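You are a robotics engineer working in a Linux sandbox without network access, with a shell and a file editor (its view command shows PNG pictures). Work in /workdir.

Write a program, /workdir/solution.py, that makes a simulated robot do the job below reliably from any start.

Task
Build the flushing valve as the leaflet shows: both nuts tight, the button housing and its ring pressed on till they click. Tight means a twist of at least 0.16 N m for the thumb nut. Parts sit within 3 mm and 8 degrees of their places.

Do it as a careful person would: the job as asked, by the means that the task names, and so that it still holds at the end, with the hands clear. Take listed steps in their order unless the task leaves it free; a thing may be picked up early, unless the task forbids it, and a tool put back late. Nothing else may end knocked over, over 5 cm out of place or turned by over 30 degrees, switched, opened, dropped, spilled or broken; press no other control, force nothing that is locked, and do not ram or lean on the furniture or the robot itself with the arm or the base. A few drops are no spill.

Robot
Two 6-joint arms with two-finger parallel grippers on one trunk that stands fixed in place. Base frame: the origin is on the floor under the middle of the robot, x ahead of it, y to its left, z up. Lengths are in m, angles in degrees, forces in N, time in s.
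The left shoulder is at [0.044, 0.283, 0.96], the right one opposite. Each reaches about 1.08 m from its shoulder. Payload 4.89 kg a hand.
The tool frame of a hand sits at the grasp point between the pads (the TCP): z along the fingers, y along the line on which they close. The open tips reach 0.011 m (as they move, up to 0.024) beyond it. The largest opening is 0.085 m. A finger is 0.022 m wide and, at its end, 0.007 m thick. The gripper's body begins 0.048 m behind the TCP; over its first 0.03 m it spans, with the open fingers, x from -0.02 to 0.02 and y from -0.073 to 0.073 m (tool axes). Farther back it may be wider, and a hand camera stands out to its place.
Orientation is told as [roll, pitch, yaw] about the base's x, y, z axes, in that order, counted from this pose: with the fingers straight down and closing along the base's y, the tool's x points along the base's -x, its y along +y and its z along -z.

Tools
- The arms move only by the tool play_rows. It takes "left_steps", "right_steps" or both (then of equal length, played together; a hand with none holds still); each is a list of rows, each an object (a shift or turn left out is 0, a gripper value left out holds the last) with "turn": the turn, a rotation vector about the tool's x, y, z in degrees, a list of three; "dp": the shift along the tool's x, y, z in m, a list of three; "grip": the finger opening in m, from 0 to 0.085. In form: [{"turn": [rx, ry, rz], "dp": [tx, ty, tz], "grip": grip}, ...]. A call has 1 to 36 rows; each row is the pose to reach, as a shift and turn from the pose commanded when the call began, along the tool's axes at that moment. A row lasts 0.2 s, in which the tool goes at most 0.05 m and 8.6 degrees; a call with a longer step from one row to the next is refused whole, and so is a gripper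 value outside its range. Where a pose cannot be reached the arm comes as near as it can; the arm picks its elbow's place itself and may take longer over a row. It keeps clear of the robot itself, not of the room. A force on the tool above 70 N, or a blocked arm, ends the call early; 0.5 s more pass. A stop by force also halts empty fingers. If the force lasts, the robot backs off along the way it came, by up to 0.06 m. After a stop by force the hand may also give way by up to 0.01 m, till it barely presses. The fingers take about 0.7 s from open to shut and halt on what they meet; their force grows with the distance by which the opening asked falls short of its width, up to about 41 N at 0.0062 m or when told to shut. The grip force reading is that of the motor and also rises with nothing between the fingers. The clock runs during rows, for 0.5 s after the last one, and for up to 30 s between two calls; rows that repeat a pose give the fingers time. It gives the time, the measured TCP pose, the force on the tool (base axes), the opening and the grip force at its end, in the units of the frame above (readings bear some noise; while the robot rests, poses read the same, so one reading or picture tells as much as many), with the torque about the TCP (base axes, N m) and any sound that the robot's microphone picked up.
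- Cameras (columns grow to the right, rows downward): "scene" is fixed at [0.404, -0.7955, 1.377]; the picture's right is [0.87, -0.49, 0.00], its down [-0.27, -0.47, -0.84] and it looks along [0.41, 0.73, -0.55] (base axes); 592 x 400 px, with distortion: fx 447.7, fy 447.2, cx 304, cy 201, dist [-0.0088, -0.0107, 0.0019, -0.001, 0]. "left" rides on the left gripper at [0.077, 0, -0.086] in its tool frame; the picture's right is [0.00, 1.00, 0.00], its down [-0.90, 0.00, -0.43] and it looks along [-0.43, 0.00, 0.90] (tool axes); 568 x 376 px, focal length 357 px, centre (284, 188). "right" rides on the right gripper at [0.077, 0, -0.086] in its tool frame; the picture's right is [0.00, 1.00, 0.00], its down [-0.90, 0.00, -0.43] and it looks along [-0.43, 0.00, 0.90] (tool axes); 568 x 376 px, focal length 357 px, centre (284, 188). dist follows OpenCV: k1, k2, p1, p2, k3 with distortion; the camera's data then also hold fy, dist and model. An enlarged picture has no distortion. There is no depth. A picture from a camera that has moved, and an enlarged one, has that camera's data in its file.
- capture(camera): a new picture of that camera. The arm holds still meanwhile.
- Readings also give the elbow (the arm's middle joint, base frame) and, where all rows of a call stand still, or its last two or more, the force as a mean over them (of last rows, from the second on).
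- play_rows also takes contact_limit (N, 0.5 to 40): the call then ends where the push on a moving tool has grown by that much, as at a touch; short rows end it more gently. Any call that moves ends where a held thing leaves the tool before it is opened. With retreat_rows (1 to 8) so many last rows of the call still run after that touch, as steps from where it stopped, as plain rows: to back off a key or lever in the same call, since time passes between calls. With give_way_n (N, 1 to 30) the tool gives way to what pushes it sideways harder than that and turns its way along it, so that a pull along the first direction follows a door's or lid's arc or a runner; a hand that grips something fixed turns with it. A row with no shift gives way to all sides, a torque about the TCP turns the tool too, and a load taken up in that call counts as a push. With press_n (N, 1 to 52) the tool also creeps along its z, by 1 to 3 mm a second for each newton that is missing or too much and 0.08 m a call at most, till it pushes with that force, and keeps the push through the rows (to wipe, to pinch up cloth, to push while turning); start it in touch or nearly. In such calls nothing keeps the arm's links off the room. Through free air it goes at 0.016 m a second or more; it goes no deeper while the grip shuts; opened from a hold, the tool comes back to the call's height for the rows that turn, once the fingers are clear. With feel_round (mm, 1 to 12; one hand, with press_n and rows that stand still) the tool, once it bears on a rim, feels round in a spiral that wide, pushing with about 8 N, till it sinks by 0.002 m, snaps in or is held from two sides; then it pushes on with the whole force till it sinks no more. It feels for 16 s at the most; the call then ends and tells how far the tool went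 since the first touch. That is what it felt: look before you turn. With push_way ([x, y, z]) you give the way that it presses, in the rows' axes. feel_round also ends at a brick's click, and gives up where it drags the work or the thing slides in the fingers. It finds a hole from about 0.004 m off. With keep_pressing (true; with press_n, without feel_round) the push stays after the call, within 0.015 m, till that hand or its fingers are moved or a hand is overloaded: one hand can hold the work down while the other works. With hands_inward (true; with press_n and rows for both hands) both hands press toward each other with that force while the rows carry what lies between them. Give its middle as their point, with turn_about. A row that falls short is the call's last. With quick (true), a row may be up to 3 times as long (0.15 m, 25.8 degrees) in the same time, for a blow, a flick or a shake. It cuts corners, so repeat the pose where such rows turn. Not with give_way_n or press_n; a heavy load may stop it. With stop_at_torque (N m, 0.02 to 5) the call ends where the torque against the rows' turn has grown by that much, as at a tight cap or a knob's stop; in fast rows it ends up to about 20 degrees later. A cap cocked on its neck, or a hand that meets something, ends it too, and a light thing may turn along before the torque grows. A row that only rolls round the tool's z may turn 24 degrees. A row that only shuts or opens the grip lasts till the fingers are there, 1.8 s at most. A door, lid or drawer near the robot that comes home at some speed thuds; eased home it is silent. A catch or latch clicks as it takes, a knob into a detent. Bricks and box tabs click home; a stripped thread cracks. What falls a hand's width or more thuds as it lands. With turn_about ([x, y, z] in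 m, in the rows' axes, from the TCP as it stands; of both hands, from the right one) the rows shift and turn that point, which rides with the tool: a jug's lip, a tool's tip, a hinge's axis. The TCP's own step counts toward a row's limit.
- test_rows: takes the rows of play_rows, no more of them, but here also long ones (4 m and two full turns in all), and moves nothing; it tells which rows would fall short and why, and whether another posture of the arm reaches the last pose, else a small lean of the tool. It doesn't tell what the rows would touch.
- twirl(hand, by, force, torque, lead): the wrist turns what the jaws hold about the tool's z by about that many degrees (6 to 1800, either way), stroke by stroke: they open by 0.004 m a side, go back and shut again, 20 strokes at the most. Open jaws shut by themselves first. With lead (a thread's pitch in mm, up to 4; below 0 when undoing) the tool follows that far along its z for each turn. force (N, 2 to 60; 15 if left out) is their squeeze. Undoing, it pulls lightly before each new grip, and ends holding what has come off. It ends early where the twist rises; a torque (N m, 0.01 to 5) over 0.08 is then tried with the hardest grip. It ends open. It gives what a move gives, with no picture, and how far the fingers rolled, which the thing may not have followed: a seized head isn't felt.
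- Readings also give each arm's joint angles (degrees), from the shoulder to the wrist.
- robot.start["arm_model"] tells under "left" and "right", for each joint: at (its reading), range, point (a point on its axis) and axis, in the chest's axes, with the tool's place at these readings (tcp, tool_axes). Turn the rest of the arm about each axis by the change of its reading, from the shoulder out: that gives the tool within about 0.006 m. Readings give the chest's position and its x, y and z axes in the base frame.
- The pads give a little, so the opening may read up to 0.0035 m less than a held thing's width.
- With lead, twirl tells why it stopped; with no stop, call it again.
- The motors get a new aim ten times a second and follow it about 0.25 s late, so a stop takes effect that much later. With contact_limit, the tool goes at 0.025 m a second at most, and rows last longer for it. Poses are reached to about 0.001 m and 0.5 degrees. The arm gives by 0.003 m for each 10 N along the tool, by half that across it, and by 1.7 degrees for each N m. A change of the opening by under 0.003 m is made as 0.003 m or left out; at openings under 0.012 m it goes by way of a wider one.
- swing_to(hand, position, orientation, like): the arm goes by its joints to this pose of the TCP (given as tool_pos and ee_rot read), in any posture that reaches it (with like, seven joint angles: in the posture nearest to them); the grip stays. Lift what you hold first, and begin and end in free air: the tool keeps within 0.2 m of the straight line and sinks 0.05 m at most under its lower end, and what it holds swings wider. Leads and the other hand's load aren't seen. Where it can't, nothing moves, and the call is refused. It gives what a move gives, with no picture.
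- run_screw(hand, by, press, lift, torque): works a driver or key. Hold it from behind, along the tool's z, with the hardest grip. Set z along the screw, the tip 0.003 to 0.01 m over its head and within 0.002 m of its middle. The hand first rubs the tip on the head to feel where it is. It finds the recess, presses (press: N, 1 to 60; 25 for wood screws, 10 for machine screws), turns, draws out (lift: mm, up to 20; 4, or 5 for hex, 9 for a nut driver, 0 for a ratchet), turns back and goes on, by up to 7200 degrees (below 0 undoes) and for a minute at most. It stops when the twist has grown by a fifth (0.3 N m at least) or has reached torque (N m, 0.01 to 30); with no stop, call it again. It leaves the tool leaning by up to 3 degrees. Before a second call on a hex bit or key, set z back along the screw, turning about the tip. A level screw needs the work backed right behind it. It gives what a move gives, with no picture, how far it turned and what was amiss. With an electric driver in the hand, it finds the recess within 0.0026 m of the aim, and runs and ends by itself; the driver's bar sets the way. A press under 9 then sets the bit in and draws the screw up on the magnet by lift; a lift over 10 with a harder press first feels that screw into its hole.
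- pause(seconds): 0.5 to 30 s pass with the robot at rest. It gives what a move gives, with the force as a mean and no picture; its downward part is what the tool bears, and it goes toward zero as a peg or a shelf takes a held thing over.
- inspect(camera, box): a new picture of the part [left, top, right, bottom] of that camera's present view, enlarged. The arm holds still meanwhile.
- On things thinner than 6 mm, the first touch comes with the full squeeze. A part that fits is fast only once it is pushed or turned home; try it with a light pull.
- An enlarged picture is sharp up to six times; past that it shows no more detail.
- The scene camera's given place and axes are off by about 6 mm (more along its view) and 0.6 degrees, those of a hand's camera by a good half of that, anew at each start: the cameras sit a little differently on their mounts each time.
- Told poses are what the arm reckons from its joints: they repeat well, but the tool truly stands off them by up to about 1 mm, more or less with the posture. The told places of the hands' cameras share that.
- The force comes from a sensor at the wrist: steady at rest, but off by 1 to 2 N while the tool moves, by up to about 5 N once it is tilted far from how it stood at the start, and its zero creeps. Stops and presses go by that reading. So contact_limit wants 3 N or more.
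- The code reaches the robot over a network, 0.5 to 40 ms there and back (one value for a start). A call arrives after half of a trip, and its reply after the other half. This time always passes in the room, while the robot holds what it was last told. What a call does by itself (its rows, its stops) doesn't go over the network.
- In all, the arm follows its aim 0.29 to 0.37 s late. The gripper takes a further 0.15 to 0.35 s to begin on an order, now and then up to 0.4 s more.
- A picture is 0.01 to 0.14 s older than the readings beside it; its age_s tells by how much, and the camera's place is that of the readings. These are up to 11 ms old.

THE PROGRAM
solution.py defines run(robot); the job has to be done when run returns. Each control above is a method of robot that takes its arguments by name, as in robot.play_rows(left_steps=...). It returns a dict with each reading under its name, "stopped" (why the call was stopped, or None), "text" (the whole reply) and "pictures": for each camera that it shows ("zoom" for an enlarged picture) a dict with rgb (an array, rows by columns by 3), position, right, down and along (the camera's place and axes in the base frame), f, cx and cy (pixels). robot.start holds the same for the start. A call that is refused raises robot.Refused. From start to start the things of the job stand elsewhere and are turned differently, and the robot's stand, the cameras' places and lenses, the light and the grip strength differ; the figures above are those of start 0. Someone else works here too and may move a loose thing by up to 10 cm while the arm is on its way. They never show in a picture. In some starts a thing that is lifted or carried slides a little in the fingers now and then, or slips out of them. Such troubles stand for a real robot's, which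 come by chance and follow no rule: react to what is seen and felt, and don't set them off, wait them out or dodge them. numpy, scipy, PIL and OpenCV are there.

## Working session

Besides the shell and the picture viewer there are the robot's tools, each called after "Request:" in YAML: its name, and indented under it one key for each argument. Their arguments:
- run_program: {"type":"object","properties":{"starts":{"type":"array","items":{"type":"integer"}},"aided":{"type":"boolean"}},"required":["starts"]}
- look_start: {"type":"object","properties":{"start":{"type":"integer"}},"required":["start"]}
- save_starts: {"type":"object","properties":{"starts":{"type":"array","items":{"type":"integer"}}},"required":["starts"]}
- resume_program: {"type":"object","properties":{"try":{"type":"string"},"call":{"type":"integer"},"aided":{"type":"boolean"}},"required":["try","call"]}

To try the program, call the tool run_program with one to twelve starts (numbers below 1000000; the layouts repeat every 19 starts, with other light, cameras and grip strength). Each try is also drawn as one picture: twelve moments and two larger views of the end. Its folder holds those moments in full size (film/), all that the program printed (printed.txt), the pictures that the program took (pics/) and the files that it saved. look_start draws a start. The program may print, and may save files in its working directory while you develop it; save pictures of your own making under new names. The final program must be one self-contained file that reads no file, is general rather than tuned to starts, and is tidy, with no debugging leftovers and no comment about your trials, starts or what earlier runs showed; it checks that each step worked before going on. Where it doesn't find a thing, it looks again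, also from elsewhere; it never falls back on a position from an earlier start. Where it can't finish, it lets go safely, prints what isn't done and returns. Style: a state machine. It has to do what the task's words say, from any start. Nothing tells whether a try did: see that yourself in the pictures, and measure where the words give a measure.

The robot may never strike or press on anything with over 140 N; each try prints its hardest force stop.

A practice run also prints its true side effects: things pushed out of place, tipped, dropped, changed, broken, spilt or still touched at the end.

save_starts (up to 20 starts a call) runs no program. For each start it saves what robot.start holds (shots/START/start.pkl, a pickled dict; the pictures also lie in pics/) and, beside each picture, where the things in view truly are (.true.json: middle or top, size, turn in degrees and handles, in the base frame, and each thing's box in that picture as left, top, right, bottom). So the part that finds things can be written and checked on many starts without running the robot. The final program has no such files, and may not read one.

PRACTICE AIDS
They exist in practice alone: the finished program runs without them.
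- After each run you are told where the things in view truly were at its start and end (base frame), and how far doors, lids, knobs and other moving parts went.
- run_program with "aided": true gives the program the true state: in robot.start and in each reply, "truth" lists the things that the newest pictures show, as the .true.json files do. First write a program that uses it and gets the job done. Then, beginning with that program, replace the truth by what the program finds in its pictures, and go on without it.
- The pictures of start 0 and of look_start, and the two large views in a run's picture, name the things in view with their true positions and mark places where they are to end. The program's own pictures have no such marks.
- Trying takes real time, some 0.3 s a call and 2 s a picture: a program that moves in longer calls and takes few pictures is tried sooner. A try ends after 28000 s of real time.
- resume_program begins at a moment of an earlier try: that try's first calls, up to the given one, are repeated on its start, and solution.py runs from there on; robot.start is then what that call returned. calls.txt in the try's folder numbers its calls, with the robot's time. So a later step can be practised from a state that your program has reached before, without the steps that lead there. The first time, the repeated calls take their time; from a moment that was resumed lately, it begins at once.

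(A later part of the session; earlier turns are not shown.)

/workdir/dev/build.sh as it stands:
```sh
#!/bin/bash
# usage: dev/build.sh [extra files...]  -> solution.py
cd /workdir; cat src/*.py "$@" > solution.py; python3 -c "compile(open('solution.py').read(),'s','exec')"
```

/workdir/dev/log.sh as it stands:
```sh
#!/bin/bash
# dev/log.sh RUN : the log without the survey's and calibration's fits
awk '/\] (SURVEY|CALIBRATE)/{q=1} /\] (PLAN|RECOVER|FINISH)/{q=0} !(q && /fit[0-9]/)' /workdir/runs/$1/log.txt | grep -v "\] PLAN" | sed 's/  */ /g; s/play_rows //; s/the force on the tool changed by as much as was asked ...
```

```bash
cd /workdir && sed -n 290,540p src/h_job.py
```

```text
                return State.PLAN
        self.effort += 6
        raise Setback(f"not found on the table: {', '.join(bench.missing(found))}")

    def calibrate(self):
        """Finds how the hand's camera sits on its mount, from views of the base from all round."""
        arm, bench, views = self.hold.arm, self.bench, []
        middle, ahead = apply(bench.base.pose, 0.07 * EZ), heading(bench.base.place - arm.shoulder)
        distance_to_base, obstacles = arm.distance_to(bench.base.place), bench.obstacles()
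        for roll, distance, lean in self.CALIBRATION_VIEWS:
            axes = tool_axes(ahead + roll) @ turn(EY, lean) @ arm.mount[:3, :3]
            tool = pose(middle - distance * axes[:, 2], axes) @ inverse(arm.mount)
            tools = [turned_about(tool, middle, turn(direction(ahead - 90), tip)) for tip in range(0, 51, 10)]
            tools = [shifted(tool, max(0, bench.valve_top + 0.035 - tool[2, 3]) * EZ) for tool in tools]
            for tool in [tool for tool in tools if arm.reaches(tool, 0.004) and arm.clearance(tool, OPEN, obstacles) > 0.015][:1]:
                self.travel(arm, tool, OPEN)
                fit = self.locate(arm, bench.base, 0.015, (0, 2, -2))
                views.append((arm.tool, inverse(arm.tool @ arm.mount) @ fit.pose))
                bench.move_valve(level(fit.pose))
        while len(views) >= 4:
            mount, found, misses = solve_mount(views, arm.mount, level(bench.base.pose, arm.table_z))
            if misses.max() < 0.7 * MM:
                arm.mount, arm.table_z = mount, found[2, 3]
                bench.move_valve(level(found))
                break
            if len(views) <= 5:
                raise Setback("the views of the base don't agree")
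            del views[misses.argmax()]
        arm.calibrated_from = distance_to_base
        return State.PLAN

    def draw_base(self):
        """Takes the base by a post and slides it to its spot."""
        bench, hold, arm = self.bench, self.hold, self.hold.arm
        self.travel(arm, shifted(backed_off(hold.tool_for(bench.base.pose)), 0.03 * EZ), OPEN)
        self.locate_valve(arm, 0.02)
        grasp = hold.tool_for(bench.base.pose)
        arm.go(backed_off(grasp), gap=hold.grip.opening)
        arm.go(grasp, contact_limit=4)
        arm.grip(0)
        gripped, start = self.grips(), arm.tool
        slid = gripped and arm.move(shifted(start, bench.post_shift(hold, self.base_spot)), contact_limit=25)
        bench.move_valve(bench.drawn(hold, (arm.tool - start)[:3, 3] * [1, 1, 0]))
        arm.grip(hold.grip.opening)
        arm.go(backed_off(arm.tool), shift=0.02)
        arm.go(shifted(arm.tool, 0.03 * EZ), gap=OPEN)
        arm.pause()
        if not slid:
            raise Setback("the base did not come along")
        self.locate_valve(arm, 0.03, within=50)
        return State.PLAN

    def pick(self):
        """Looks at the part from close by, comes down round it, looks again and takes it."""
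        hold, step = self.hold, self.step
        arm, part = hold.arm, hold.part

        def over_part(height):
            return shifted(hold.tool_for(part.pose), (hold.depth(part.pose) + height) * EZ)

        self.travel(arm, arm.drawn_in(over_part(0.035)), hold.grip.opening)
        part.take_pose(self.locate(arm, part, 0.02, part.turns(4, 8)), arm.table_z)
        arm.go(over_part(0.006))
        arm.go(hold.tool_for(part.pose), contact_limit=5)
        fit = self.locate(arm, part, 0.005)
        part.take_pose(fit, arm.table_z)
        arm.settle_at(hold.tool_for(part.pose))
        hold.in_hand = inverse(arm.tool) @ part.pose
        hold.misjudged = (fit.pose[:3, 3] - part.place) @ arm.tool[:3, :3] * (not part.lies)
        in_place = part.kind == step.kind and self.bench.sits(part, step, step.near)
        arm.grip(0)
        self.holding = True
        self.check_grip()
        if in_place and (step.kind == "nut" or step.press):
            self.seat_on_base, self.nut_is_tight = step.seat, False
            return self.fastening or State.CHECK
        self.holding = arm.move(arm.drawn_in(shifted(arm.tool, 0.015 * EZ)), shift=0.005, contact_limit=8)
        if not self.holding:
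            raise Setback(f"the {part.kind} did not come up")
        self.check_grip()
        return State.AIM if self.set_down_at is None else State.SET_DOWN

    def set_down(self):
        """Puts the held part on a free place of the table."""
        hold, part, arm = self.hold, self.hold.part, self.hold.arm
        place = shifted(self.set_down_at, (arm.table_z - TABLE_Z) * EZ)
        self.travel(arm, arm.drawn_in(shifted(hold.tool_for(place), 0.04 * EZ)))
        for _ in range(2):
            self.check_grip()
            with suppress(Setback):
                self.measure_in_hand()
            if self.carried(arm)[0].foot > arm.table_z + 0.005:
                there = hold.tool_for(place)
                arm.move(shifted(there, 0.012 * EZ), shifted(there, -0.003 * EZ), shift=0.003, contact_limit=4)
            if self.carried(arm)[0].foot < arm.table_z + 0.005:
                break
        else:
            raise Setback(f"the {part.kind} met something over the table")
        self.let_go(hold.grip.spare, part.top + 0.03)
        arm.pause()
        if tilt(place) > 1:
            self.surveyed = False
        else:
            part.pose = level(part.pose, arm.table_z)
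            part.pose = self.locate(arm, part, 0.01, part.turns(4, 8)).standing_at(arm.table_z)
        return State.PLAN

    def aim(self):
        """Measures the part in the fingers and its seat from one and the same pose beside the seat."""
        hold, bench, step, arm = self.hold, self.bench, self.step, self.hold.arm
        for _ in range(3):
            way = bench.way_in(hold, step)
            if way is None:
                raise Setback(f"the {step.kind} can't be fitted as it is held")
            self.seat_on_base = inverse(bench.base.pose) @ way[0]
            self.travel(arm, way[1])
            self.check_grip()
            self.measure_in_hand()
            self.locate_valve(arm, 0.012)
            if tilt(self.carried(arm)[0].pose) < 2:
                break
        guide = bench.guide(step)
        if guide is not bench.base:
            shot = arm.zoom(guide.outline[guide.outline[:, 2] > guide.outline[:, 2].max() - 0.02], 0.006, self.carried(arm))
            fit = match(shot, guide.shape, [guide.pose], 0.002, (1, 1, 1, 0.05, 0.05, 0.1),
                        [part for part in bench.fitted if part is not guide])
            if fit.support < self.GOOD_SUPPORT:
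                raise Setback(f"the {step.guide} is not seen clearly")
            off = (fit.standing_at(guide.pose[2, 3]) - bench.nominal(step))[:3, 3] * [1, 1, 0]
            self.seat_on_base = shifted(self.seat_on_base, off @ bench.base.pose[:3, :3])
        return State.INSERT

    def insert(self):
        """Brings the part over its seat and lowers it till it gets there or bears on something."""
        arm, grip, step = self.hold.arm, self.hold.grip, self.step
        seated = self.hold.tool_for(self.seat)
        aside, in_line_at = step.aside or (0, step.entry)

        def at(height, x=0.0):
            return shifted(seated, self.bench.base.pose[:3, :3] @ [x, 0, height - step.z] * MM)

        arm.go(at(step.z + (arm.tool - seated)[2, 3] / MM, aside), shift=0.015)
        if arm.move(at(step.entry + 3, aside), contact_limit=5):
            arm.settle_at(at(step.entry + 3, aside))
            way = [at(in_line_at, aside), at(in_line_at)] if step.aside else []
            arm.move(*way, at(step.entry - 4 if grip.gives else step.z + (step.drop or -2)), shift=0.003, contact_limit=5)
        self.check_grip()
        if grip.gives and self.over_seat() < (step.entry - step.z - 1.5) * MM:
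            # Squeezed, a soft part binds on its guide; it slides down once the grip is eased.
            arm.grip((grip.width - 2) * MM)
            arm.move(at(step.z), shift=0.004, contact_limit=5)
            return State.CHECK
        if self.over_seat() < step.near * MM:
            return self.fastening or State.CHECK
        self.jams += 1
        if self.jams == 3:
            raise Setback(f"the {step.kind} does not go in")
        print(f"insert: the {step.kind} caught on its way in")
        return State.AIM

    def tighten(self):
        """Runs the nut down its stud till the wrist feels the torque, taking it low down before each run."""
        arm, grip = self.hold.arm, self.hold.grip
        arm.grip((grip.width + 10) * MM)
        self.holding = False
        for _ in range(5):
            height = self.seat[2, 3] + self.NUT_TIPS + finger_tip(grip.width * MM)
            arm.move(shifted(arm.tool, (height - arm.tool[2, 3]) * EZ), contact_limit=5)
            reply = self.link.call("twirl", hand=arm.side, by=1800, force=15, torque=self.NUT_TORQUE, lead=self.NUT_PITCH)
            self.nut_is_tight = "torque" in (reply["stopped"] or "")
            if self.nut_is_tight:
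                return State.CHECK
            if reply["stopped"]:
                break
        raise Setback("the nut does not get tight")

    def press(self):
        """Pushes the part on in the fingers and, if that isn't enough, with the finger tips, till it clicks."""
        arm, (gap, height) = self.hold.arm, self.step.press
        arm.push(20)
        if self.link.clicked:
            return State.CHECK
        height = arm.table_z + height * MM
        self.let_go(8, height + 0.024)
        arm.grip(gap * MM)
        tips_on_part = pose(np.append(self.seat[:2, 3], height + finger_tip(gap * MM)), tool_axes(yaw_and_lean(arm.tool[:3, :3])[0]))
        arm.settle_at(shifted(tips_on_part, (arm.tool - tips_on_part)[2, 3] * EZ))
        arm.move(tips_on_part, shift=0.004, contact_limit=5)
        for force in (50, 52):
            if not self.link.clicked:
                arm.push(force)
        if gap:
            arm.grip((gap + 8) * MM)
        arm.go(shifted(tips_on_part, 0.03 * EZ), shift=0.01)
        if not self.link.clicked:
            raise Setback(f"the {self.step.kind} did not click")
        return State.CHECK

    def check(self):
        """Lets go, and looks whether the part sits in its place."""
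        arm, part = self.hold.arm, self.hold.part
        self.let_go(8, max(self.bench.valve_top, Part(part.kind, self.seat).top) + 0.025)
        part.pose = level(self.seat)
        arm.go(shifted(arm.tool, 0.005 * EZ), gap=OPEN)
        arm.pause()
        self.locate_valve(arm, 0.012)
        part.pose = level(self.seat)
        part.pose = self.locate(arm, part, 0.003).pose
        if not self.is_fitted(part):
            raise Setback(f"the {part.kind} is not in its place")
        return self.count_as_fitted(part)

    def recover(self):
        """Gets the hand clear and sets down what it still holds, so that all can be surveyed anew."""
        self.surveyed = False
        if not (hold := self.hold):
            return State.PLAN
        arm, part = hold.arm, hold.part
        self.fallen |= {part.kind} & set(TIPPED)
        self.holding = self.holding and self.grips()
        if self.carried(arm):
            axes = np.eye(3) if self.set_down_at is None else self.set_down_at[:3, :3]
            self.set_down_at = self.bench.free_place(hold, axes, self.base_spot)
            if self.set_down_at is None:
                raise Setback(f"there is no free place for the {part.kind}")
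            return State.SET_DOWN
        self.bench.loose = [other for other in self.bench.loose if other is not part]
        if arm.tool[2, 3] < self.SURVEY_HEIGHT - 0.06:
            arm.grip(max(arm.gap, hold.grip.opening) if arm.gap > 5 * MM else arm.gap)
            arm.go(*arm.column(arm.tool, self.SURVEY_HEIGHT - 0.05 - arm.tool[2, 3])[1:], shift=0.02)
        self.hold = None
        return State.PLAN

    def finish(self):
        """Tells what isn't done, puts down what is still held, and draws both hands back."""
        if undone := [step.kind for step in STEPS[len(self.bench.fitted):]]:
            print("Not done:", ", ".join(undone))
        for arm in self.arms:
            for part in self.carried(arm):
                arm.move(shifted(arm.tool, (arm.table_z - part.foot) * EZ), shift=0.005, contact_limit=4)
                self.let_go(self.hold.grip.spare, self.bench.valve_top + 0.03)
        for arm in self.arms:
            self.travel(arm, arm.rest)
        return None


def run(robot):
    Job(robot).run()
```

```bash
cd /workdir && dev/build.sh dev/truth.py dev/hooks.py
```

```text
(no output)
```

Request:
run_program:
  starts: [10,11,14,16,18,19,20,21]

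```text
start 10: the program ran to its end; ended at 1037 s after 533 calls; force stops 0; side effects: none; picture: runs/025_start10/film.png
truly, at the start (base frame, m): flushing valve base middle [0.71, -0.13, 0.819], turned -134.0 degrees; valve seal middle [0.867, 0.054, 0.747], turned -75.0 degrees; overflow pipe middle [1.007, 0.096, 0.796], turned 30.0 degrees; large float middle [0.714, 0.135, 0.757], turned -176.0 degrees; small float middle [0.889, 0.162, 0.75], turned 140.0 degrees; valve bridge middle [0.876, -0.092, 0.745], turned 10.0 degrees; large button middle [0.677, 0.056, 0.752], turned 22.0 degrees; small button middle [0.912, -0.204, 0.752], turned -81.0 degrees; thumb nut middle [0.862, -0.169, 0.748], turned -97.0 degrees; thumb nut middle [0.729, -0.392, 0.748], turned 93.0 degrees; button housing middle [0.792, -0.456, 0.758], turned 133.0 degrees; button ring middle [0.753, -0.296, 0.747], turned -87.0 degrees
truly, at the end (base frame, m): flushing valve base middle [0.709, -0.13, 0.819], turned -139.0 degrees; valve seal middle [0.709, -0.13, 0.777], turned -154.0 degrees; overflow pipe middle [0.709, -0.131, 0.841], turned 26.0 degrees; large float middle [0.709, -0.131, 0.813], turned 166.0 degrees; small float middle [0.709, -0.131, 0.84], turned 121.0 degrees; valve bridge middle [0.708, -0.131, 0.88], turned 41.0 degrees; large button middle [0.702, -0.135, 0.923], turned 40.0 degrees; small button middle [0.718, -0.123, 0.923], turned 40.0 degrees; thumb nut middle [0.742, -0.101, 0.893], turned -53.0 degrees; thumb nut middle [0.675, -0.16, 0.893], turned 92.0 degrees; button housing middle [0.708, -0.131, 0.903], turned 156.0 degrees; button ring middle [0.708, -0.131, 0.919], turned -91.0 degrees

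start 11: the program ran to its end; ended at 1096 s after 549 calls; force stops 0; side effects: none; picture: runs/025_start11/film.png
truly, at the start (base frame, m): flushing valve base middle [0.865, 0.032, 0.819], turned 172.0 degrees; valve seal middle [0.784, 0.4, 0.747], turned -77.0 degrees; overflow pipe middle [0.736, 0.197, 0.796], turned -159.0 degrees; large float middle [0.832, 0.218, 0.757], turned -138.0 degrees; small float middle [0.87, 0.326, 0.75], turned -90.0 degrees; valve bridge middle [0.868, -0.182, 0.745], turned 116.0 degrees; large button middle [0.7, -0.052, 0.752], turned 100.0 degrees; small button middle [0.743, 0.052, 0.752], turned 102.0 degrees; thumb nut middle [0.748, 0.295, 0.748], turned -100.0 degrees; thumb nut middle [0.766, -0.13, 0.748], turned -96.0 degrees; button housing middle [0.779, -0.309, 0.758], turned -113.0 degrees; button ring middle [0.769, -0.222, 0.747], turned 86.0 degrees
truly, at the end (base frame, m): flushing valve base middle [0.753, 0.045, 0.819], turned 167.0 degrees; valve seal middle [0.754, 0.045, 0.777], turned -151.0 degrees; overflow pipe middle [0.753, 0.046, 0.84], turned 174.0 degrees; large float middle [0.753, 0.045, 0.813], turned -139.0 degrees; small float middle [0.753, 0.046, 0.84], turned -118.0 degrees; valve bridge middle [0.753, 0.046, 0.88], turned 167.0 degrees; large button middle [0.744, 0.047, 0.923], turned -14.0 degrees; small button middle [0.764, 0.044, 0.923], turned -14.0 degrees; thumb nut middle [0.797, 0.035, 0.893], turned -170.0 degrees; thumb nut middle [0.709, 0.055, 0.893], turned -174.0 degrees; button housing middle [0.753, 0.046, 0.903], turned -96.0 degrees; button ring middle [0.753, 0.046, 0.919], turned 133.0 degrees

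start 14: the program ran to its end; ended at 1357 s after 750 calls; force stops 0; side effects: none; picture: runs/025_start14/film.png
truly, at the start (base frame, m): flushing valve base middle [0.89, 0.034, 0.819], turned 157.0 degrees; valve seal middle [0.701, 0.232, 0.747], turned -147.0 degrees; overflow pipe middle [0.677, -0.201, 0.796], turned 156.0 degrees; large float middle [0.814, 0.218, 0.757], turned -150.0 degrees; small float middle [0.665, -0.033, 0.75], turned -32.0 degrees; valve bridge middle [0.91, -0.149, 0.745], turned -116.0 degrees; large button middle [0.898, -0.261, 0.752], turned -131.0 degrees; small button middle [0.986, -0.383, 0.752], turned 51.0 degrees; thumb nut middle [0.748, -0.06, 0.748], turned -98.0 degrees; thumb nut middle [0.813, -0.208, 0.748], turned 1.0 degrees; button housing middle [0.747, -0.319, 0.758], turned -93.0 degrees; button ring middle [0.794, -0.399, 0.747], turned -2.0 degrees
truly, at the end (base frame, m): flushing valve base middle [0.753, 0.049, 0.819], turned 171.0 degrees; valve seal middle [0.753, 0.049, 0.777], turned 160.0 degrees; overflow pipe middle [0.752, 0.049, 0.84], turned 132.0 degrees; large float middle [0.753, 0.049, 0.813], turned 154.0 degrees; small float middle [0.752, 0.049, 0.84], turned -41.0 degrees; valve bridge middle [0.753, 0.049, 0.88], turned 171.0 degrees; large button middle [0.745, 0.05, 0.923], turned -9.0 degrees; small button middle [0.765, 0.046, 0.923], turned -10.0 degrees; thumb nut middle [0.797, 0.041, 0.893], turned 166.0 degrees; thumb nut middle [0.708, 0.056, 0.893], turned 120.0 degrees; button housing middle [0.753, 0.049, 0.903], turned -72.0 degrees; button ring middle [0.753, 0.049, 0.919], turned 2.0 degrees
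aim: the left arm was stopped: stopped in row 11 (left hand): the held thing left the tool; the commanded pose is now the measured one
insert: the large button caught on its way in
insert: the large button caught on its way in
insert: the large button does not go in
set_down: the large button is not in the fingers

start 16: the simulator could not run this start; take another

start 18: the simulator could not run this start; take another

start 19: the program ran to its end; ended at 1352 s after 789 calls; force stops 0; side effects: none; picture: runs/025_start19/film.png
truly, at the start (base frame, m): flushing valve base middle [0.895, 0.195, 0.819], turned -33.0 degrees; valve seal middle [0.688, 0.178, 0.747], turned 80.0 degrees; overflow pipe middle [0.689, 0.082, 0.796], turned -177.0 degrees; large float middle [0.85, 0.042, 0.757], turned -159.0 degrees; small float middle [0.685, -0.115, 0.75], turned -19.0 degrees; valve bridge middle [0.815, -0.15, 0.745], turned -40.0 degrees; large button middle [0.701, -0.204, 0.752], turned -161.0 degrees; small button middle [0.724, -0.351, 0.752], turned 109.0 degrees; thumb nut middle [0.884, -0.039, 0.748], turned -146.0 degrees; thumb nut middle [0.648, -0.18, 0.748], turned -72.0 degrees; button housing middle [0.826, -0.31, 0.758], turned 152.0 degrees; button ring middle [0.81, -0.427, 0.747], turned -167.0 degrees
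truly, at the end (base frame, m): flushing valve base middle [0.793, 0.006, 0.819], turned 34.0 degrees; valve seal middle [0.793, 0.005, 0.777], turned 152.0 degrees; overflow pipe middle [0.793, 0.006, 0.84], turned -113.0 degrees; large float middle [0.793, 0.006, 0.813], turned -173.0 degrees; small float middle [0.793, 0.005, 0.84], turned -15.0 degrees; valve bridge middle [0.792, 0.006, 0.88], turned 34.0 degrees; large button middle [0.787, 0.002, 0.923], turned 36.0 degrees; small button middle [0.802, 0.014, 0.923], turned 36.0 degrees; thumb nut middle [0.755, -0.019, 0.893], turned 104.0 degrees; thumb nut middle [0.83, 0.031, 0.893], turned -34.0 degrees; button housing middle [0.792, 0.006, 0.903], turned 156.0 degrees; button ring middle [0.792, 0.006, 0.919], turned -27.0 degrees
pick: the large float is not where it was
check: the seal is not where it was
pick: the seal did not come up
aim: the seal can't be fitted as it is held

start 20: the program ran to its end; ended at 1039 s after 592 calls; force stops 0; side effects: none; picture: runs/025_start20/film.png
truly, at the start (base frame, m): flushing valve base middle [0.811, -0.158, 0.819], turned 103.0 degrees; valve seal middle [0.913, 0.127, 0.747], turned -48.0 degrees; overflow pipe middle [0.649, 0.034, 0.796], turned 62.0 degrees; large float middle [0.779, 0.091, 0.757], turned -138.0 degrees; small float middle [0.898, -0.025, 0.75], turned 41.0 degrees; valve bridge middle [0.908, -0.344, 0.745], turned 143.0 degrees; large button middle [0.929, -0.126, 0.752], turned 41.0 degrees; small button middle [0.643, -0.448, 0.752], turned -37.0 degrees; thumb nut middle [0.803, -0.303, 0.748], turned 67.0 degrees; thumb nut middle [0.76, -0.024, 0.748], turned -74.0 degrees; button housing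 middle [0.66, -0.556, 0.758], turned -88.0 degrees; button ring middle [0.723, -0.406, 0.747], turned 168.0 degrees
truly, at the end (base frame, m): flushing valve base middle [0.81, -0.16, 0.819], turned 104.0 degrees; valve seal middle [0.81, -0.16, 0.777], turned -75.0 degrees; overflow pipe middle [0.81, -0.16, 0.84], turned 15.0 degrees; large float middle [0.81, -0.161, 0.813], turned 167.0 degrees; small float middle [0.81, -0.161, 0.84], turned 114.0 degrees; valve bridge middle [0.81, -0.16, 0.88], turned 104.0 degrees; large button middle [0.809, -0.152, 0.923], turned -76.0 degrees; small button middle [0.813, -0.171, 0.923], turned -76.0 degrees; thumb nut middle [0.799, -0.116, 0.893], turned 86.0 degrees; thumb nut middle [0.821, -0.204, 0.893], turned -3.0 degrees; button housing middle [0.81, -0.16, 0.903], turned -89.0 degrees; button ring middle [0.81, -0.16, 0.919], turned -149.0 degrees
pick: the right arm was stopped: stopped in row 1 (right hand): the force on the tool changed by as much as was asked; the commanded pose now lies on the row's line, as far along as the tool got
insert: the nut caught on its way in
insert: the large button caught on its way in

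start 21: the program ran to its end; ended at 1860 s after 1076 calls; force stops 0; side effects: none; picture: runs/025_start21/film.png
truly, at the start (base frame, m): flushing valve base middle [0.946, -0.035, 0.819], turned 95.0 degrees; valve seal middle [0.677, -0.052, 0.747], turned 172.0 degrees; overflow pipe middle [0.692, 0.05, 0.796], turned -40.0 degrees; large float middle [0.904, 0.127, 0.757], turned 49.0 degrees; small float middle [0.756, 0.292, 0.75], turned -40.0 degrees; valve bridge middle [0.776, -0.208, 0.745], turned -53.0 degrees; large button middle [0.808, -0.01, 0.752], turned 148.0 degrees; small button middle [0.775, -0.464, 0.752], turned -157.0 degrees; thumb nut middle [0.748, -0.378, 0.748], turned 88.0 degrees; thumb nut middle [0.681, -0.208, 0.748], turned 44.0 degrees; button housing middle [0.666, -0.347, 0.758], turned 47.0 degrees; button ring middle [0.868, -0.398, 0.747], turned 57.0 degrees
truly, at the end (base frame, m): flushing valve base middle [0.776, 0.008, 0.819], turned 70.0 degrees; valve seal middle [0.776, 0.008, 0.777], turned -172.0 degrees; overflow pipe middle [0.776, 0.008, 0.84], turned 5.0 degrees; large float middle [0.776, 0.009, 0.813], turned 90.0 degrees; small float middle [0.776, 0.008, 0.84], turned -16.0 degrees; valve bridge middle [0.776, 0.008, 0.88], turned 69.0 degrees; large button middle [0.84, -0.16, 0.752], turned 148.0 degrees; small button middle [0.78, -0.384, 0.748], turned -30.0 degrees; thumb nut middle [0.761, -0.034, 0.893], turned 109.0 degrees; thumb nut middle [0.792, 0.05, 0.893], turned -134.0 degrees; button housing middle [0.776, 0.008, 0.903], turned 71.0 degrees; button ring middle [0.868, -0.398, 0.747], turned 57.0 degrees
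pick: the large float is not where it was
insert: the nut caught on its way in
aim: the right arm was stopped: stopped in row 5 (right hand): the held thing left the tool; the commanded pose is now the measured one
pick: the small button is not in the fingers
pick: the small button is not in the fingers
recover: the right arm was stopped: stopped in row 4 (right hand): the held thing left the tool; the commanded pose is now the measured one
pick: the small button is not in the fingers
recover: the right arm was stopped: stopped in row 3 (right hand): the held thing left the tool; the commanded pose is now the measured one
set_down: the right arm was stopped: stopped in row 15 (right hand): the held thing left the tool; the commanded pose is now the measured one
aim: the right arm was stopped: stopped in row 12 (right hand): the held thing left the tool; the commanded pose is now the measured one
set_down: the right arm was stopped: stopped in row 6 (right hand): the held thing left the tool; the commanded pose is now the measured one
Not done: small button, large button, ring
```

```bash
cd /workdir && dev/sum.sh 025
```

```text
== 025_start10 [1029.6 #529] 
  #417 PRESS housing right: play_rows {'press_n': 3} stopped= None []
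  #425 PRESS housing right: play_rows {'press_n': 50} stopped= None ['heard=snap']
  #426 PRESS housing right: play_rows {'press_n': 3} stopped= None []
  #512 PRESS ring right: play_rows {'press_n': 3} stopped= None []
  #520 PRESS ring right: play_rows {'press_n': 50} stopped= None ['heard=snap']
  #521 PRESS ring right: LOST/THUD  z [0.7077, -0.1311, 0.9473] gap 0.0456
== 025_start11 [1088.0 #545] 
  #427 PRESS housing right: play_rows {'press_n': 3} stopped= None []
  #435 PRESS housing right: play_rows {'press_n': 50} stopped= None ['heard=snap']
  #436 PRESS housing right: play_rows {'press_n': 3} stopped= None []
  #474 CHECK small button left: seated off [-0.91 2.02 0. ]
  #528 PRESS ring right: play_rows {'press_n': 3} stopped= None []
  #536 PRESS ring right: play_rows {'press_n': 50} stopped= None ['heard=snap']
  #537 PRESS ring right: LOST/THUD  z [0.7519, 0.0464, 0.9488] gap 0.0456
== 025_start14 [1348.5 #746] 
  #251 AIM large float left: LOST/THUD  z [0.8121, 0.2113, 0.9547] gap 0.0168
  #251 AIM large float left: the left arm was stopped: stopped in row 11 (left hand): the held thing left the tool
  #356 CHECK small float right: seated off [-1.5 0.28 0. ]
  #478 PRESS housing right: play_rows {'press_n': 3} stopped= None []
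  #511 CHECK small button right: seated off [0.11 1.47 0. ]
  #527 AIM large button right: in hand change [-1.15 -0.52 0.3 ] [-0.1 2.2 0.4]
  #535 INSERT large button right: over seat 9.92 F [-0.9 -0.5 1.5]
  #546 INSERT large button right: over seat 8.63 F [-0.4 -0.3 1.1]
  #557 INSERT large button right: over seat 8.77 F [-0.9 -0.4 1.3]
  #557 INSERT large button right: the large button does not go in
  #616 SET_DOWN large button right: the large button is not in the fingers
  #617 RECOVER large button right: LOST/THUD  z [0.7601, -0.1244, 0.8033] gap 0.0
  #729 PRESS ring right: play_rows {'press_n': 3} stopped= None []
  #737 PRESS ring right: play_rows {'press_n': 50} stopped= None ['heard=snap']
  #738 PRESS ring right: LOST/THUD  z [0.7535, 0.0473, 0.9477] gap 0.0456
== 025_start16 [ 775.1 #594] 
  #144 SET_DOWN pipe left: in hand change [ 0.23 -0.13 15.67] [0.4 0.3 0. ]
  #197 SET_DOWN bridge right: in hand change [-0.28 2.68 1.64] [-0.3 0.1 0.2]
  #217 AIM seal right: in hand change [ 3.09 0.01 -3.92] [0. 1. 0.]
  #225 INSERT seal right: over seat 55.39 F [-2. -2.3 1.5]
  #225 INSERT seal right: over seat 55.39 F [-2. -2.3 1.5]
  #236 INSERT seal right: over seat 55.46 F [-1. -1.5 0.7]
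  #236 INSERT seal right: over seat 55.46 F [-1. -1.5 0.7]
  #247 INSERT seal right: over seat 55.96 F [-0.3 -0.2 -0.3]
  #247 INSERT seal right: over seat 55.96 F [-0.3 -0.2 -0.3]
  #247 INSERT seal right: the seal does not go in
  #250 SET_DOWN seal right: in hand change [-3.48 -0.09 4.2 ] [-0. -0.5 0. ]
  #316 SET_DOWN housing right: LOST/THUD  z [0.795, -0.369, 0.9121] gap 0.0343
  #316 SET_DOWN housing right: the right arm was stopped: stopped in row 17 (right hand): the held thing left the tool
  #446 SET_DOWN housing right: in hand change [-1.45 0.51 1.92] [ 0.1 -0.1 0. ]
== 025_start18 [ 473.0 #342] 
== 025_start19 [1343.6 #785] 
  #85 PICK large float left: fit41 large float sup 0.14 c 0.09
  #85 PICK large float left: the large float is not where it was
  #229 CHECK seal left: fit92 seal sup 0.24 c 0.16
  #229 CHECK seal left: the seal is not where it was
  #287 PICK seal left: the seal did not come up
  #348 AIM seal left: in hand change [-1.39 0.85 -1.07] [ -0. -24.2 0. ]
  #349 AIM seal left: the seal can't be fitted as it is held
  #353 SET_DOWN seal left: fit151 seal sup 0.63 c 0.48
  #355 SET_DOWN seal left: fit152 seal sup 0.66 c 0.53
  #355 SET_DOWN seal left: in hand change [ 1.39 -0.75 2.41] [-0.1 23.9 -0. ]
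  #679 PRESS housing right: play_rows {'press_n': 3} stopped= None []
  #713 CHECK small button right: seated off [-0.1 1.75 0. ]
  #768 PRESS ring right: play_rows {'press_n': 3} stopped= None []
  #776 PRESS ring right: play_rows {'press_n': 50} stopped= None ['heard=snap']
  #777 PRESS ring right: LOST/THUD  z [0.7923, 0.0069, 0.948] gap 0.044
== 025_start20 [1031.2 #588] 
  #296 PICK bridge right: the right arm was stopped: stopped in row 1 (right hand): the force on the tool changed by as much as was asked
  #425 INSERT nut right: over seat 12.58 F [ 0.4 0.5 -0.9]
  #474 PRESS housing right: play_rows {'press_n': 3} stopped= None []
  #494 AIM small button right: in hand change [-0.07 0.12 2.26] [-0.2 -0.1 -0.3]
  #530 INSERT large button right: over seat 9.72 F [ 0.5 0.3 -0.2]
  #571 PRESS ring right: play_rows {'press_n': 3} stopped= None []
  #579 PRESS ring right: play_rows {'press_n': 50} stopped= None ['heard=snap']
  #580 PRESS ring right: LOST/THUD  z [0.8107, -0.1593, 0.9493] gap 0.0449
== 025_start21 [1851.4 #1072]
  #332 PICK large float left: fit103 large float sup 0.31 c 0.28
  #332 PICK large float left: the large float is not where it was
  #547 INSERT nut right: over seat 12.74 F [0. 0.2 1.4]
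  #570 CHECK nut right: fit179 base sup 0.64 c 0.60
  #596 PRESS housing right: play_rows {'press_n': 3} stopped= None []
  #604 PRESS housing right: play_rows {'press_n': 50} stopped= None ['heard=snap']
  #605 PRESS housing right: play_rows {'press_n': 3} stopped= None []
  #624 AIM small button right: LOST/THUD  z [0.772, -0.4094, 0.8259] gap 0.0
  #624 AIM small button right: the right arm was stopped: stopped in row 5 (right hand): the held thing left the tool
  #674 PICK small button right: the small button is not in the fingers
  #725 PICK small button right: the small button is not in the fingers
  #727 RECOVER small button right: LOST/THUD  z [0.7883, -0.4413, 0.8275] gap 0.0
  #727 RECOVER small button right: the right arm was stopped: stopped in row 4 (right hand): the held thing left the tool
  #777 PICK small button right: the small button is not in the fingers
  #779 RECOVER small button right: LOST/THUD  z [0.7899, -0.4551, 0.8218] gap 0.0
  #779 RECOVER small button right: the right arm was stopped: stopped in row 3 (right hand): the held thing left the tool
  #832 SET_DOWN small button right: LOST/THUD  z [0.7553, -0.5139, 0.8139] gap 0.0
  #832 SET_DOWN small button right: the right arm was stopped: stopped in row 15 (right hand): the held thing left the tool
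  #943 SET_DOWN small button right: in hand change [-0.79 0.16 1.88] [ 0. -0.7 -0. ]
  #961 AIM small button right: LOST/THUD  z [0.8491, -0.2529, 0.9224] gap 0.0
  #961 AIM small button right: the right arm was stopped: stopped in row 12 (right hand): the held thing left the tool
  #1013 SET_DOWN small button right: LOST/THUD  z [0.8528, -0.2705, 0.8043] gap 0.0
  #1013 SET_DOWN small button right: the right arm was stopped: stopped in row 6 (right hand): the held thing left the tool
  #1068 SET_DOWN small button right: in hand change [-1.02 -0.79 1.41] [-0.1 2.6 0.2]
```

```bash
cd /workdir && ls runs/025_start16 runs/025_start18; dev/log.sh 025_start16 | tail -8; echo; dev/log.sh 025_start18 | tail -8; echo; dev/log.sh 025_start16 | sed -n '/#2[01][0-9]\]/,/#25[0-9]\]/p' | head -50
```

```text
runs/025_start16:
log.txt
pics
printed.txt
solution.py

runs/025_start18:
log.txt
pics
printed.txt
solution.py
[ 770.1 #588] grip 48.1 of 48 force 44.6
[ 770.1 #588] over seat -0.49 F [-1. 0.2 0.9]
[ 770.1 #588] CHECK bridge right
[ 775.1 #593] fit262 base sup 0.86 c 0.77 d [ 0. -0.8 -0.3] r [ 0.1 -0. 5.8] at [ 879.4 -227.4 741.2]
[ 775.1 #594] fit263 bridge sup 0.93 c 0.92 d [ 1.1 0.6 -1.6] r [ 0.1 -0.1 0.1] at [ 880.5 -226.8 875. ]
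[ 775.1 #594] seated off [1.23 0.2 0. ]
[ 775.1 #594] -> PICK ('nut', 'right', 0) [ 0.735 -0.1 ] 2356.2s
[ 775.1 #594] PICK nut right

[ 467.8 #336] grip 48.1 of 48 force 60.2
[ 467.8 #336] over seat -0.18 F [ 0.1 -0.5 3.6]
[ 467.8 #336] CHECK bridge right
[ 473.0 #341] fit98 base sup 0.89 c 0.76 d [ 0.3 -0.3 -0.3] r [0. 0.1 6.1] at [ 844.3 -114.7 740.7]
[ 473.0 #342] fit99 bridge sup 0.91 c 0.87 d [-0.4 0.2 -0.2] r [-0. 0. 0.2] at [ 843.8 -114.5 875.8]
[ 473.0 #342] seated off [-0.3 0.36 0. ]
[ 473.0 #342] -> PICK ('large button', 'right', 0) [ 0.79 -0.349] 2451.0s
[ 473.0 #342] PICK large button right

[ 286.1 #202] fit64 bridge sup 0.94 c 0.88 d [ 0. -0.2 -1.2] r [ 0.1 -0.2 8.1] at [ 930.4 -430. 740.3]
[ 286.1 #202] -> PICK ('seal', 'right', 0) None 0.6s
[ 286.1 #202] PICK seal right
[ 294.0 #206] fit65 seal sup 0.95 c 0.92 d [-2. -3.2 0.4] r [-0. 0.1 0. ] at [851.2 -3.2 740.4]
[ 296.1 #209] fit66 seal sup 0.97 c 0.93 d [ 0.9 0.3 -0.7] r [-0. 0.1 0. ] at [851.6 -3. 740.8]
[ 300.5 #213] grip 20.8 of 26 force 44.5
[ 301.9 #214] grip 20.8 of 26 force 45.1
[ 301.9 #214] AIM seal right
[ 306.5 #216] grip 20.5 of 26 force 44.9
[ 306.5 #217] fit67 seal sup 0.89 c 0.84 d [-1.3 -2.8 3.9] r [-0.9 0.4 -0. ] at [ 895.3 -194.8 921.1]
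[ 306.5 #217] in hand change [ 3.09 0.01 -3.92] [0. 1. 0.] bias [-0.5 -0. 0.7]
[ 306.5 #218] fit68 base sup 0.88 c 0.85 d [ 0. -0.1 0.1] r [-0.1 -0.1 6. ] at [ 879. -227.9 741.7]
[ 306.5 #219] fit69 pin sup 0.90 c 0.79 d [-0.3 0. -0. ] r [-0. -0. -0.] at [ 878.8 -227.8 741.5]
[ 306.5 #219] INSERT seal right
[ 316.0 #225] {'contact_limit': 5} stopped= TOUCH [] F [-2.0, -2.3, 1.5] T [-0.1, -0.11, 0.0] z [0.88, -0.2253, 0.8525] gap 0.0205
[ 316.0 #225] grip 20.5 of 26 force 44.4
[ 316.0 #225] over seat 55.39 F [-2. -2.3 1.5]
[ 316.0 #225] over seat 55.39 F [-2. -2.3 1.5]
[ 316.0 #225] AIM seal right
[ 318.9 #227] grip 21.3 of 26 force 45.1
[ 318.9 #228] fit70 seal sup 0.82 c 0.75 d [-0. -0.1 0. ] r [-0.5 0.2 -0. ] at [ 897.3 -192.1 917.6]
[ 318.9 #228] in hand change [ 0.06 -0.01 -0.01] [0. 0.5 0. ] bias [-0.5 -0. 0.7]
[ 318.9 #229] fit71 base sup 0.90 c 0.88 d [-0.1 -0.3 0.2] r [-0.1 -0.1 6. ] at [ 878.9 -228.1 741.7]
[ 318.9 #230] fit72 pin sup 0.95 c 0.86 d [-0.2 0. -0.1] r [-0. -0. 0.] at [ 878.7 -228.1 741.5]
[ 318.9 #230] INSERT seal right
[ 328.7 #236] {'contact_limit': 5} stopped= TOUCH [] F [-1.0, -1.5, 0.7] T [-0.03, -0.01, 0.05] z [0.8802, -0.2259, 0.8526] gap 0.0208
[ 328.7 #236] grip 20.8 of 26 force 45.3
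[ 328.7 #236] over seat 55.46 F [-1. -1.5 0.7]
[ 328.7 #236] over seat 55.46 F [-1. -1.5 0.7]
[ 328.7 #236] AIM seal right
[ 331.6 #238] grip 20.8 of 26 force 44.7
[ 331.6 #239] fit73 seal sup 0.86 c 0.84 d [-0.1 -0.1 0.1] r [-0.1 0. -0. ] at [ 896.2 -190.9 918.3]
[ 331.6 #239] in hand change [ 0.11 0.01 -0.12] [0. 0.1 0. ] bias [-0.5 -0. 0.7]
[ 331.6 #240] fit74 base sup 0.89 c 0.87 d [-0.1 0.5 0.3] r [ 0. -0.1 6. ] at [ 878.8 -227.6 741.8]
[ 331.6 #241] fit75 pin sup 0.98 c 0.91 d [-0.2 -0.1 -0.1] r [-0. -0. 0.] at [ 878.6 -227.6 741.5]
[ 331.6 #241] INSERT seal right
[ 341.0 #247] {'contact_limit': 5} stopped= TOUCH [] F [-0.3, -0.2, -0.3] T [0.05, -0.04, 0.02] z [0.8792, -0.2259, 0.853] gap 0.0213
[ 341.0 #247] grip 21.3 of 26 force 44.8
[ 341.0 #247] over seat 55.96 F [-0.3 -0.2 -0.3]
[ 341.0 #247] over seat 55.96 F [-0.3 -0.2 -0.3]
[ 341.0 #247] SETBACK the seal does not go in
[ 341.0 #247] RECOVER seal right
[ 341.0 #247] SET_DOWN seal right
[ 346.1 #249] grip 21.3 of 26 force 44.6
[ 346.1 #250] fit76 seal sup 0.89 c 0.84 d [ 1.6 3.2 -0.1] r [ 0.5 -0.2 -0. ] at [871.9 -81.6 776.8]
```

```bash
cd /workdir && grep -ho "[0-9.]*s$" runs/025*/log.txt | sort -n | tail -8 | tr '\n' ' '; dev/log.sh 025_start21 | awk -F'#' '{split($2,a,"]"); if (a[1]>=610) print}' | grep -v "in hand\|grip 15" | cut -c9-150 | head -90
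```

```text
2.1s 2.1s 2.4s 2.4s 2.9s 3.3s 2356.2s 2451.0s #611] fit186 base sup 0.88 c 0.75 d [ 0.7 -0. 0.5] r [-0.1 -0.1 6.2] at [776.3 8. 741.9]
#612] fit187 housing sup 0.92 c 0.90 d [-0.7 -0.5 -0.2] r [-0.1 0.3 0. ] at [776.1 7.5 886.2]
#612] seated off [-0.63 0.03 0. ]
#612] -> PICK ('small button', 'right', 0) None 0.0s
#612] PICK small button right
#615] fit188 small button sup 0.96 c 0.94 d [ 0.9 1.9 -0.5] r [-0. -0. 7.5] at [ 787. -459. 741.]
#618] fit189 small button sup 0.99 c 0.97 d [-0.2 -0.4 -0.3] r [-0. -0.1 -0.1] at [ 786.7 -459.1 741.1]
#623] AIM small button right
#624] {} stopped= the held thing left the tool; the commanded pose is now the measured o [] F [-0.6, 0.0, 0.9] T [-0.01, -0.08, 0.03] z [0.772
#624] SETBACK the right arm was stopped: stopped in row 5 (right hand): the held thing left the tool; the commanded pose is now the measured o
#624] RECOVER small button right
#626] -> SURVEY None None 0.0s
#626] SURVEY 
#663] found [('small button', array([ 793., -446., 737.]), 90)]
#663] -> PICK ('small button', 'right', 55) [ 0.822 -0.471] 0.0s
#663] PICK small button right
#667] fit209 small button sup 0.99 c 0.95 d [ 2.2 -1.1 -1.3] r [ 0.6 -0.7 8. ] at [ 794.5 -446. 735.8]
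#670] fit210 small button sup 0.99 c 0.98 d [-1.3 -0.3 -0.2] r [-0.3 0.4 0.1] at [ 794.6 -445.9 736.7]
#674] grip 0.0 of 38.5 force 36.3
#674] SETBACK the small button is not in the fingers
#674] RECOVER small button right
#676] -> SURVEY None [ 0.822 -0.471] 0.0s
#676] SURVEY 
#714] found [('small button', array([ 780., -464., 738.]), 88)]
#714] -> PICK ('small button', 'right', 54) [ 0.814 -0.463] 0.0s
#714] PICK small button right
#718] fit227 small button sup 0.97 c 0.95 d [ 3. -0.8 -1.6] r [-1.6 -1.4 7. ] at [ 781.6 -463.9 736. ]
#721] fit228 small button sup 0.99 c 0.97 d [-0.1 -1.2 0. ] r [-0.7 -0. 0.2] at [ 781.9 -464. 737. ]
#725] grip 0.0 of 38.5 force 36.5
#725] SETBACK the small button is not in the fingers
#725] RECOVER small button right
#727] {} stopped= the held thing left the tool; the commanded pose is now the measured o [] F [-0.5, 0.2, 1.5] T [0.07, -0.11, 0.06] z [0.7883
#727] SETBACK the right arm was stopped: stopped in row 4 (right hand): the held thing left the tool; the commanded pose is now the measured o
#727] RECOVER small button right
#729] -> SURVEY None [ 0.814 -0.463] 0.0s
#729] SURVEY 
#767] found [('small button', array([ 770., -472., 737.]), 90)]
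#767] -> PICK ('small button', 'right', 55) [ 0.759 -0.467] 0.0s
#767] PICK small button right
#771] fit245 small button sup 0.98 c 0.95 d [ 2.5 -1.4 -1.3] r [-0.2 -1.1 7.7] at [ 772. -471.8 735.9]
#774] fit246 small button sup 0.94 c 0.91 d [0.7 0.7 0.2] r [-0.4 0.3 -0.1] at [ 773.6 -470.4 737.2]
#777] grip 0.0 of 38.5 force 36.0
#777] SETBACK the small button is not in the fingers
#777] RECOVER small button right
#779] {} stopped= the held thing left the tool; the commanded pose is now the measured o [] F [0.0, -0.1, 0.8] T [0.04, -0.05, -0.02] z [0.789
#779] SETBACK the right arm was stopped: stopped in row 3 (right hand): the held thing left the tool; the commanded pose is now the measured o
#779] RECOVER small button right
#781] -> SURVEY None [ 0.759 -0.467] 0.0s
#781] SURVEY 
#819] found [('small button', array([ 762., -482., 738.]), 91)]
#819] -> PICK ('small button', 'right', 55) [ 0.773 -0.496] 0.0s
#819] PICK small button right
#823] fit263 small button sup 0.98 c 0.95 d [ 2.7 -0.9 -1.5] r [ 0.3 -1.7 7.9] at [ 763.3 -482. 736. ]
#826] fit264 small button sup 0.99 c 0.97 d [-0.4 -0.4 -0.1] r [-0.2 0.2 0.2] at [ 763.6 -481.5 736.9]
#830] grip 36.4 of 38.5 force 46.2
#831] grip 36.4 of 38.5 force 45.5
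#831] SET_DOWN small button right
#832] {} stopped= the held thing left the tool; the commanded pose is now the measured o [] F [-1.5, -0.2, -0.3] T [0.03, -0.16, -0.06] z [0.7
#832] SETBACK the right arm was stopped: stopped in row 15 (right hand): the held thing left the tool; the commanded pose is now the measured 
#832] RECOVER small button right
#834] -> SURVEY None [ 0.773 -0.496] 0.0s
#834] SURVEY 
#872] found [('small button', array([ 929., -457., 761.]), 90)]
#872] -> PICK ('small button', 'right', 100) [ 0.916 -0.478] 0.1s
#872] PICK small button right
#876] fit282 small button sup 0.92 c 0.90 d [ 0.2 -0.4 -1.7] r [-0.5 -0.1 8.4] at [ 930.5 -456.5 759.6]
#879] fit283 small button sup 0.88 c 0.86 d [-0.7 0.4 -1. ] r [ 0.1 0.8 -0.2] at [ 930.3 -456.3 760.2]
#883] grip 38.8 of 38.5 force 45.8
#884] grip 38.8 of 38.5 force 46.0
#884] SET_DOWN small button right
#886] grip 38.8 of 38.5 force 45.6
#887] fit284 small button sup 0.84 c 0.54 d [ 0.3 0.7 -1.8] r [-1.1 0.1 0.3] at [ 916.3 -478.2 799.9]
#888] {'contact_limit': 4} stopped= TOUCH [] F [-0.9, 0.0, 2.2] T [0.0, -0.13, 0.05] z [0.9157, -0.4852, 0.7744] gap 0.0388
#891] -> SURVEY ('small button', 'right', 99) [ 0.916 -0.478] 0.0s
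#891] SURVEY 
#928] found [('small button', array([ 911., -503., 761.]), 90)]
#928] -> PICK ('small button', 'right', 55) [ 0.884 -0.517] 0.0s
#928] PICK small button right
#932] fit298 small button sup 0.99 c 0.96 d [ 3.1 -0.5 -1.2] r [-0.1 -0.9 7.8] at [ 912.4 -502.7 760.1]
#935] fit299 small button sup 1.00 c 0.98 d [-0.2 -1.2 -0.4] r [ 0.2 -0.2 0.3] at [ 912.2 -502.4 760.8]
#939] grip 39.2 of 38.5 force 45.8
#940] grip 39.2 of 38.5 force 45.5
#940] SET_DOWN small button right
#942] grip 38.8 of 38.5 force 45.6
#943] fit300 small button sup 1.00 c 0.95 d [ 0.3 1.1 -1.7] r [-0.7 0. 0. ] at [ 883.1 -516.3 780. ]
#948] fit301 small button sup 1.00 c 0.98 d [ 1.6 -0.5 -2. ] r [-0.2 0. 7.2] at [ 883.5 -517.4 739.4]
#948] -> PICK ('small button', 'right', 0) None 0.0s
#948] PICK small button right
#952] fit302 small button sup 0.98 c 0.96 d [ 2. 0.9 -0.6] r [ 0.1 -0. 8.1] at [ 883.9 -516.7 740.9]
#955] fit303 small button sup 0.98 c 0.92 d [ 0.2 -0.2 -0.3] r [0.1 0. 0.3] at [ 883.8 -516.9 741.1]
```

```bash
cd /workdir && dev/log.sh 025_start21 250 | awk -F'#' '{split($2,a,"]"); if ((a[1]>=618&&a[1]<=624)||(a[1]>=955)) print}' | cut -c9-230 | grep -v "SETBACK\|SURVEY" | head -60; grep -h "grip .* of 15.4" runs/02[15]*/log.txt | awk '{print $4,$5,$8,$9}' | tr '\n' ';'
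```

```text
#618] fit189 small button sup 0.99 c 0.97 d [-0.2 -0.4 -0.3] r [-0. -0.1 -0.1] at [ 786.7 -459.1 741.1]
#622] grip 15.7 of 15.4 force 45.7
#623] grip 15.7 of 15.4 force 46.1
#623] AIM small button right
#624] {} stopped= the held thing left the tool; the commanded pose is now the measured o [] F [-0.6, 0.0, 0.9] T [-0.01, -0.08, 0.03] z [0.772, -0.4094, 0.8259] gap 0.0
#624] RECOVER small button right
#955] fit303 small button sup 0.98 c 0.92 d [ 0.2 -0.2 -0.3] r [0.1 0. 0.3] at [ 883.8 -516.9 741.1]
#959] grip 15.7 of 15.4 force 46.0
#960] grip 15.7 of 15.4 force 46.2
#960] AIM small button right
#961] {} stopped= the held thing left the tool; the commanded pose is now the measured o ['heard=thud'] F [-0.5, -0.8, 0.5] T [0.11, -0.07, 0.02] z [0.8491, -0.2529, 0.9224] gap 0.0
#961] RECOVER small button right
#1000] found [('small button', array([ 883., -218., 761.]), 90)]
#1000] -> PICK ('small button', 'right', 55) [ 0.854 -0.262] 0.1s
#1000] PICK small button right
#1003] fit322 small button sup 0.98 c 0.95 d [ 1. 2.1 -1.5] r [-0.2 -0.2 8.2] at [ 884.5 -217.5 759.7]
#1006] fit323 small button sup 1.00 c 0.98 d [ 2.1 1.6 -0.5] r [-0.2 0.5 0.2] at [ 885.1 -217.2 760.7]
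#1010] grip 38.8 of 38.5 force 45.6
#1011] grip 38.8 of 38.5 force 45.5
#1011] SET_DOWN small button right
#1013] {} stopped= the held thing left the tool; the commanded pose is now the measured o [] F [-0.7, -0.9, 0.3] T [0.03, -0.06, -0.04] z [0.8528, -0.2705, 0.8043] gap 0.0
#1013] RECOVER small button right
#1053] found [('small button', array([ 796., -373., 761.]), 90)]
#1053] -> PICK ('small button', 'right', 100) [ 0.774 -0.395] 0.1s
#1053] PICK small button right
#1057] fit339 small button sup 0.96 c 0.94 d [ 2.4 -1. -1. ] r [0.3 0.6 7.9] at [ 797.3 -373.2 760.3]
#1060] fit340 small button sup 0.98 c 0.97 d [ 0.1 -0.8 -0.5] r [-0.1 -0.1 0.4] at [ 797.5 -373.7 760.7]
#1064] grip 38.8 of 38.5 force 45.4
#1065] grip 38.8 of 38.5 force 45.7
#1065] SET_DOWN small button right
#1067] grip 38.8 of 38.5 force 45.5
#1068] fit341 small button sup 1.00 c 0.91 d [-1.1 -0.3 -1.6] r [ 2.2 -1.3 -0.2] at [ 773.1 -396. 799.5]
#1068] in hand change [-1.02 -0.79 1.41] [-0.1 2.6 0.2] bias [-0. -0. 0.]
#1069] {'contact_limit': 4} stopped= TOUCH [] F [-0.5, -0.4, 1.5] T [0.04, -0.04, 0.01] z [0.7778, -0.3883, 0.7742] gap 0.0388
#1072] -> FINISH ('small button', 'right', 97) [ 0.774 -0.395] 0.0s
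#1072] FINISH small button right
grip 15.6 force 45.7;grip 15.6 force 46.3;grip 15.6 force 46.2;grip 15.6 force 45.8;grip 15.6 force 46.0;grip 15.6 force 46.2;grip 15.6 force 45.7;grip 15.7 force 59.9;grip 15.7 force 59.4;grip 15.7 force 59.1;grip 15.7 force 59.7;15.7 of 59.4 ;15.7 of 59.3 ;15.7 of 60.0 ;15.7 of 59.5 ;15.6 of 30.9 ;15.6 of 30.9 ;15.6 of 30.7 ;15.6 of 30.5 ;grip 15.6 force 44.5;grip 15.6 force 44.7;grip 15.6 force 44.5;grip 15.6 force 44.4;grip 15.6 force 48.0;grip 15.6 force 47.8;grip 15.6 force 47.8;grip 15.6 force 47.9;grip 15.6 force 47.3;grip 15.6 force 47.5;grip 15.6 force 47.8;grip 15.6 force 37.8;grip 15.6 force 38.1;grip 15.6 force 37.9;15.6 of 37.9 ;15.6 of 37.6 ;15.6 of 38.2 ;15.6 of 37.6 ;15.6 of 47.7 ;15.6 of 47.9 ;15.6 of 47.6 ;15.6 of 48.3 ;grip 15.6 force 40.4;grip 15.6 force 40.8;grip 15.6 force 41.3;grip 15.6 force 41.2;15.7 of 45.7 ;15.7 of 46.1 ;15.7 of 46.0 ;15.7 of 46.2 ;
```

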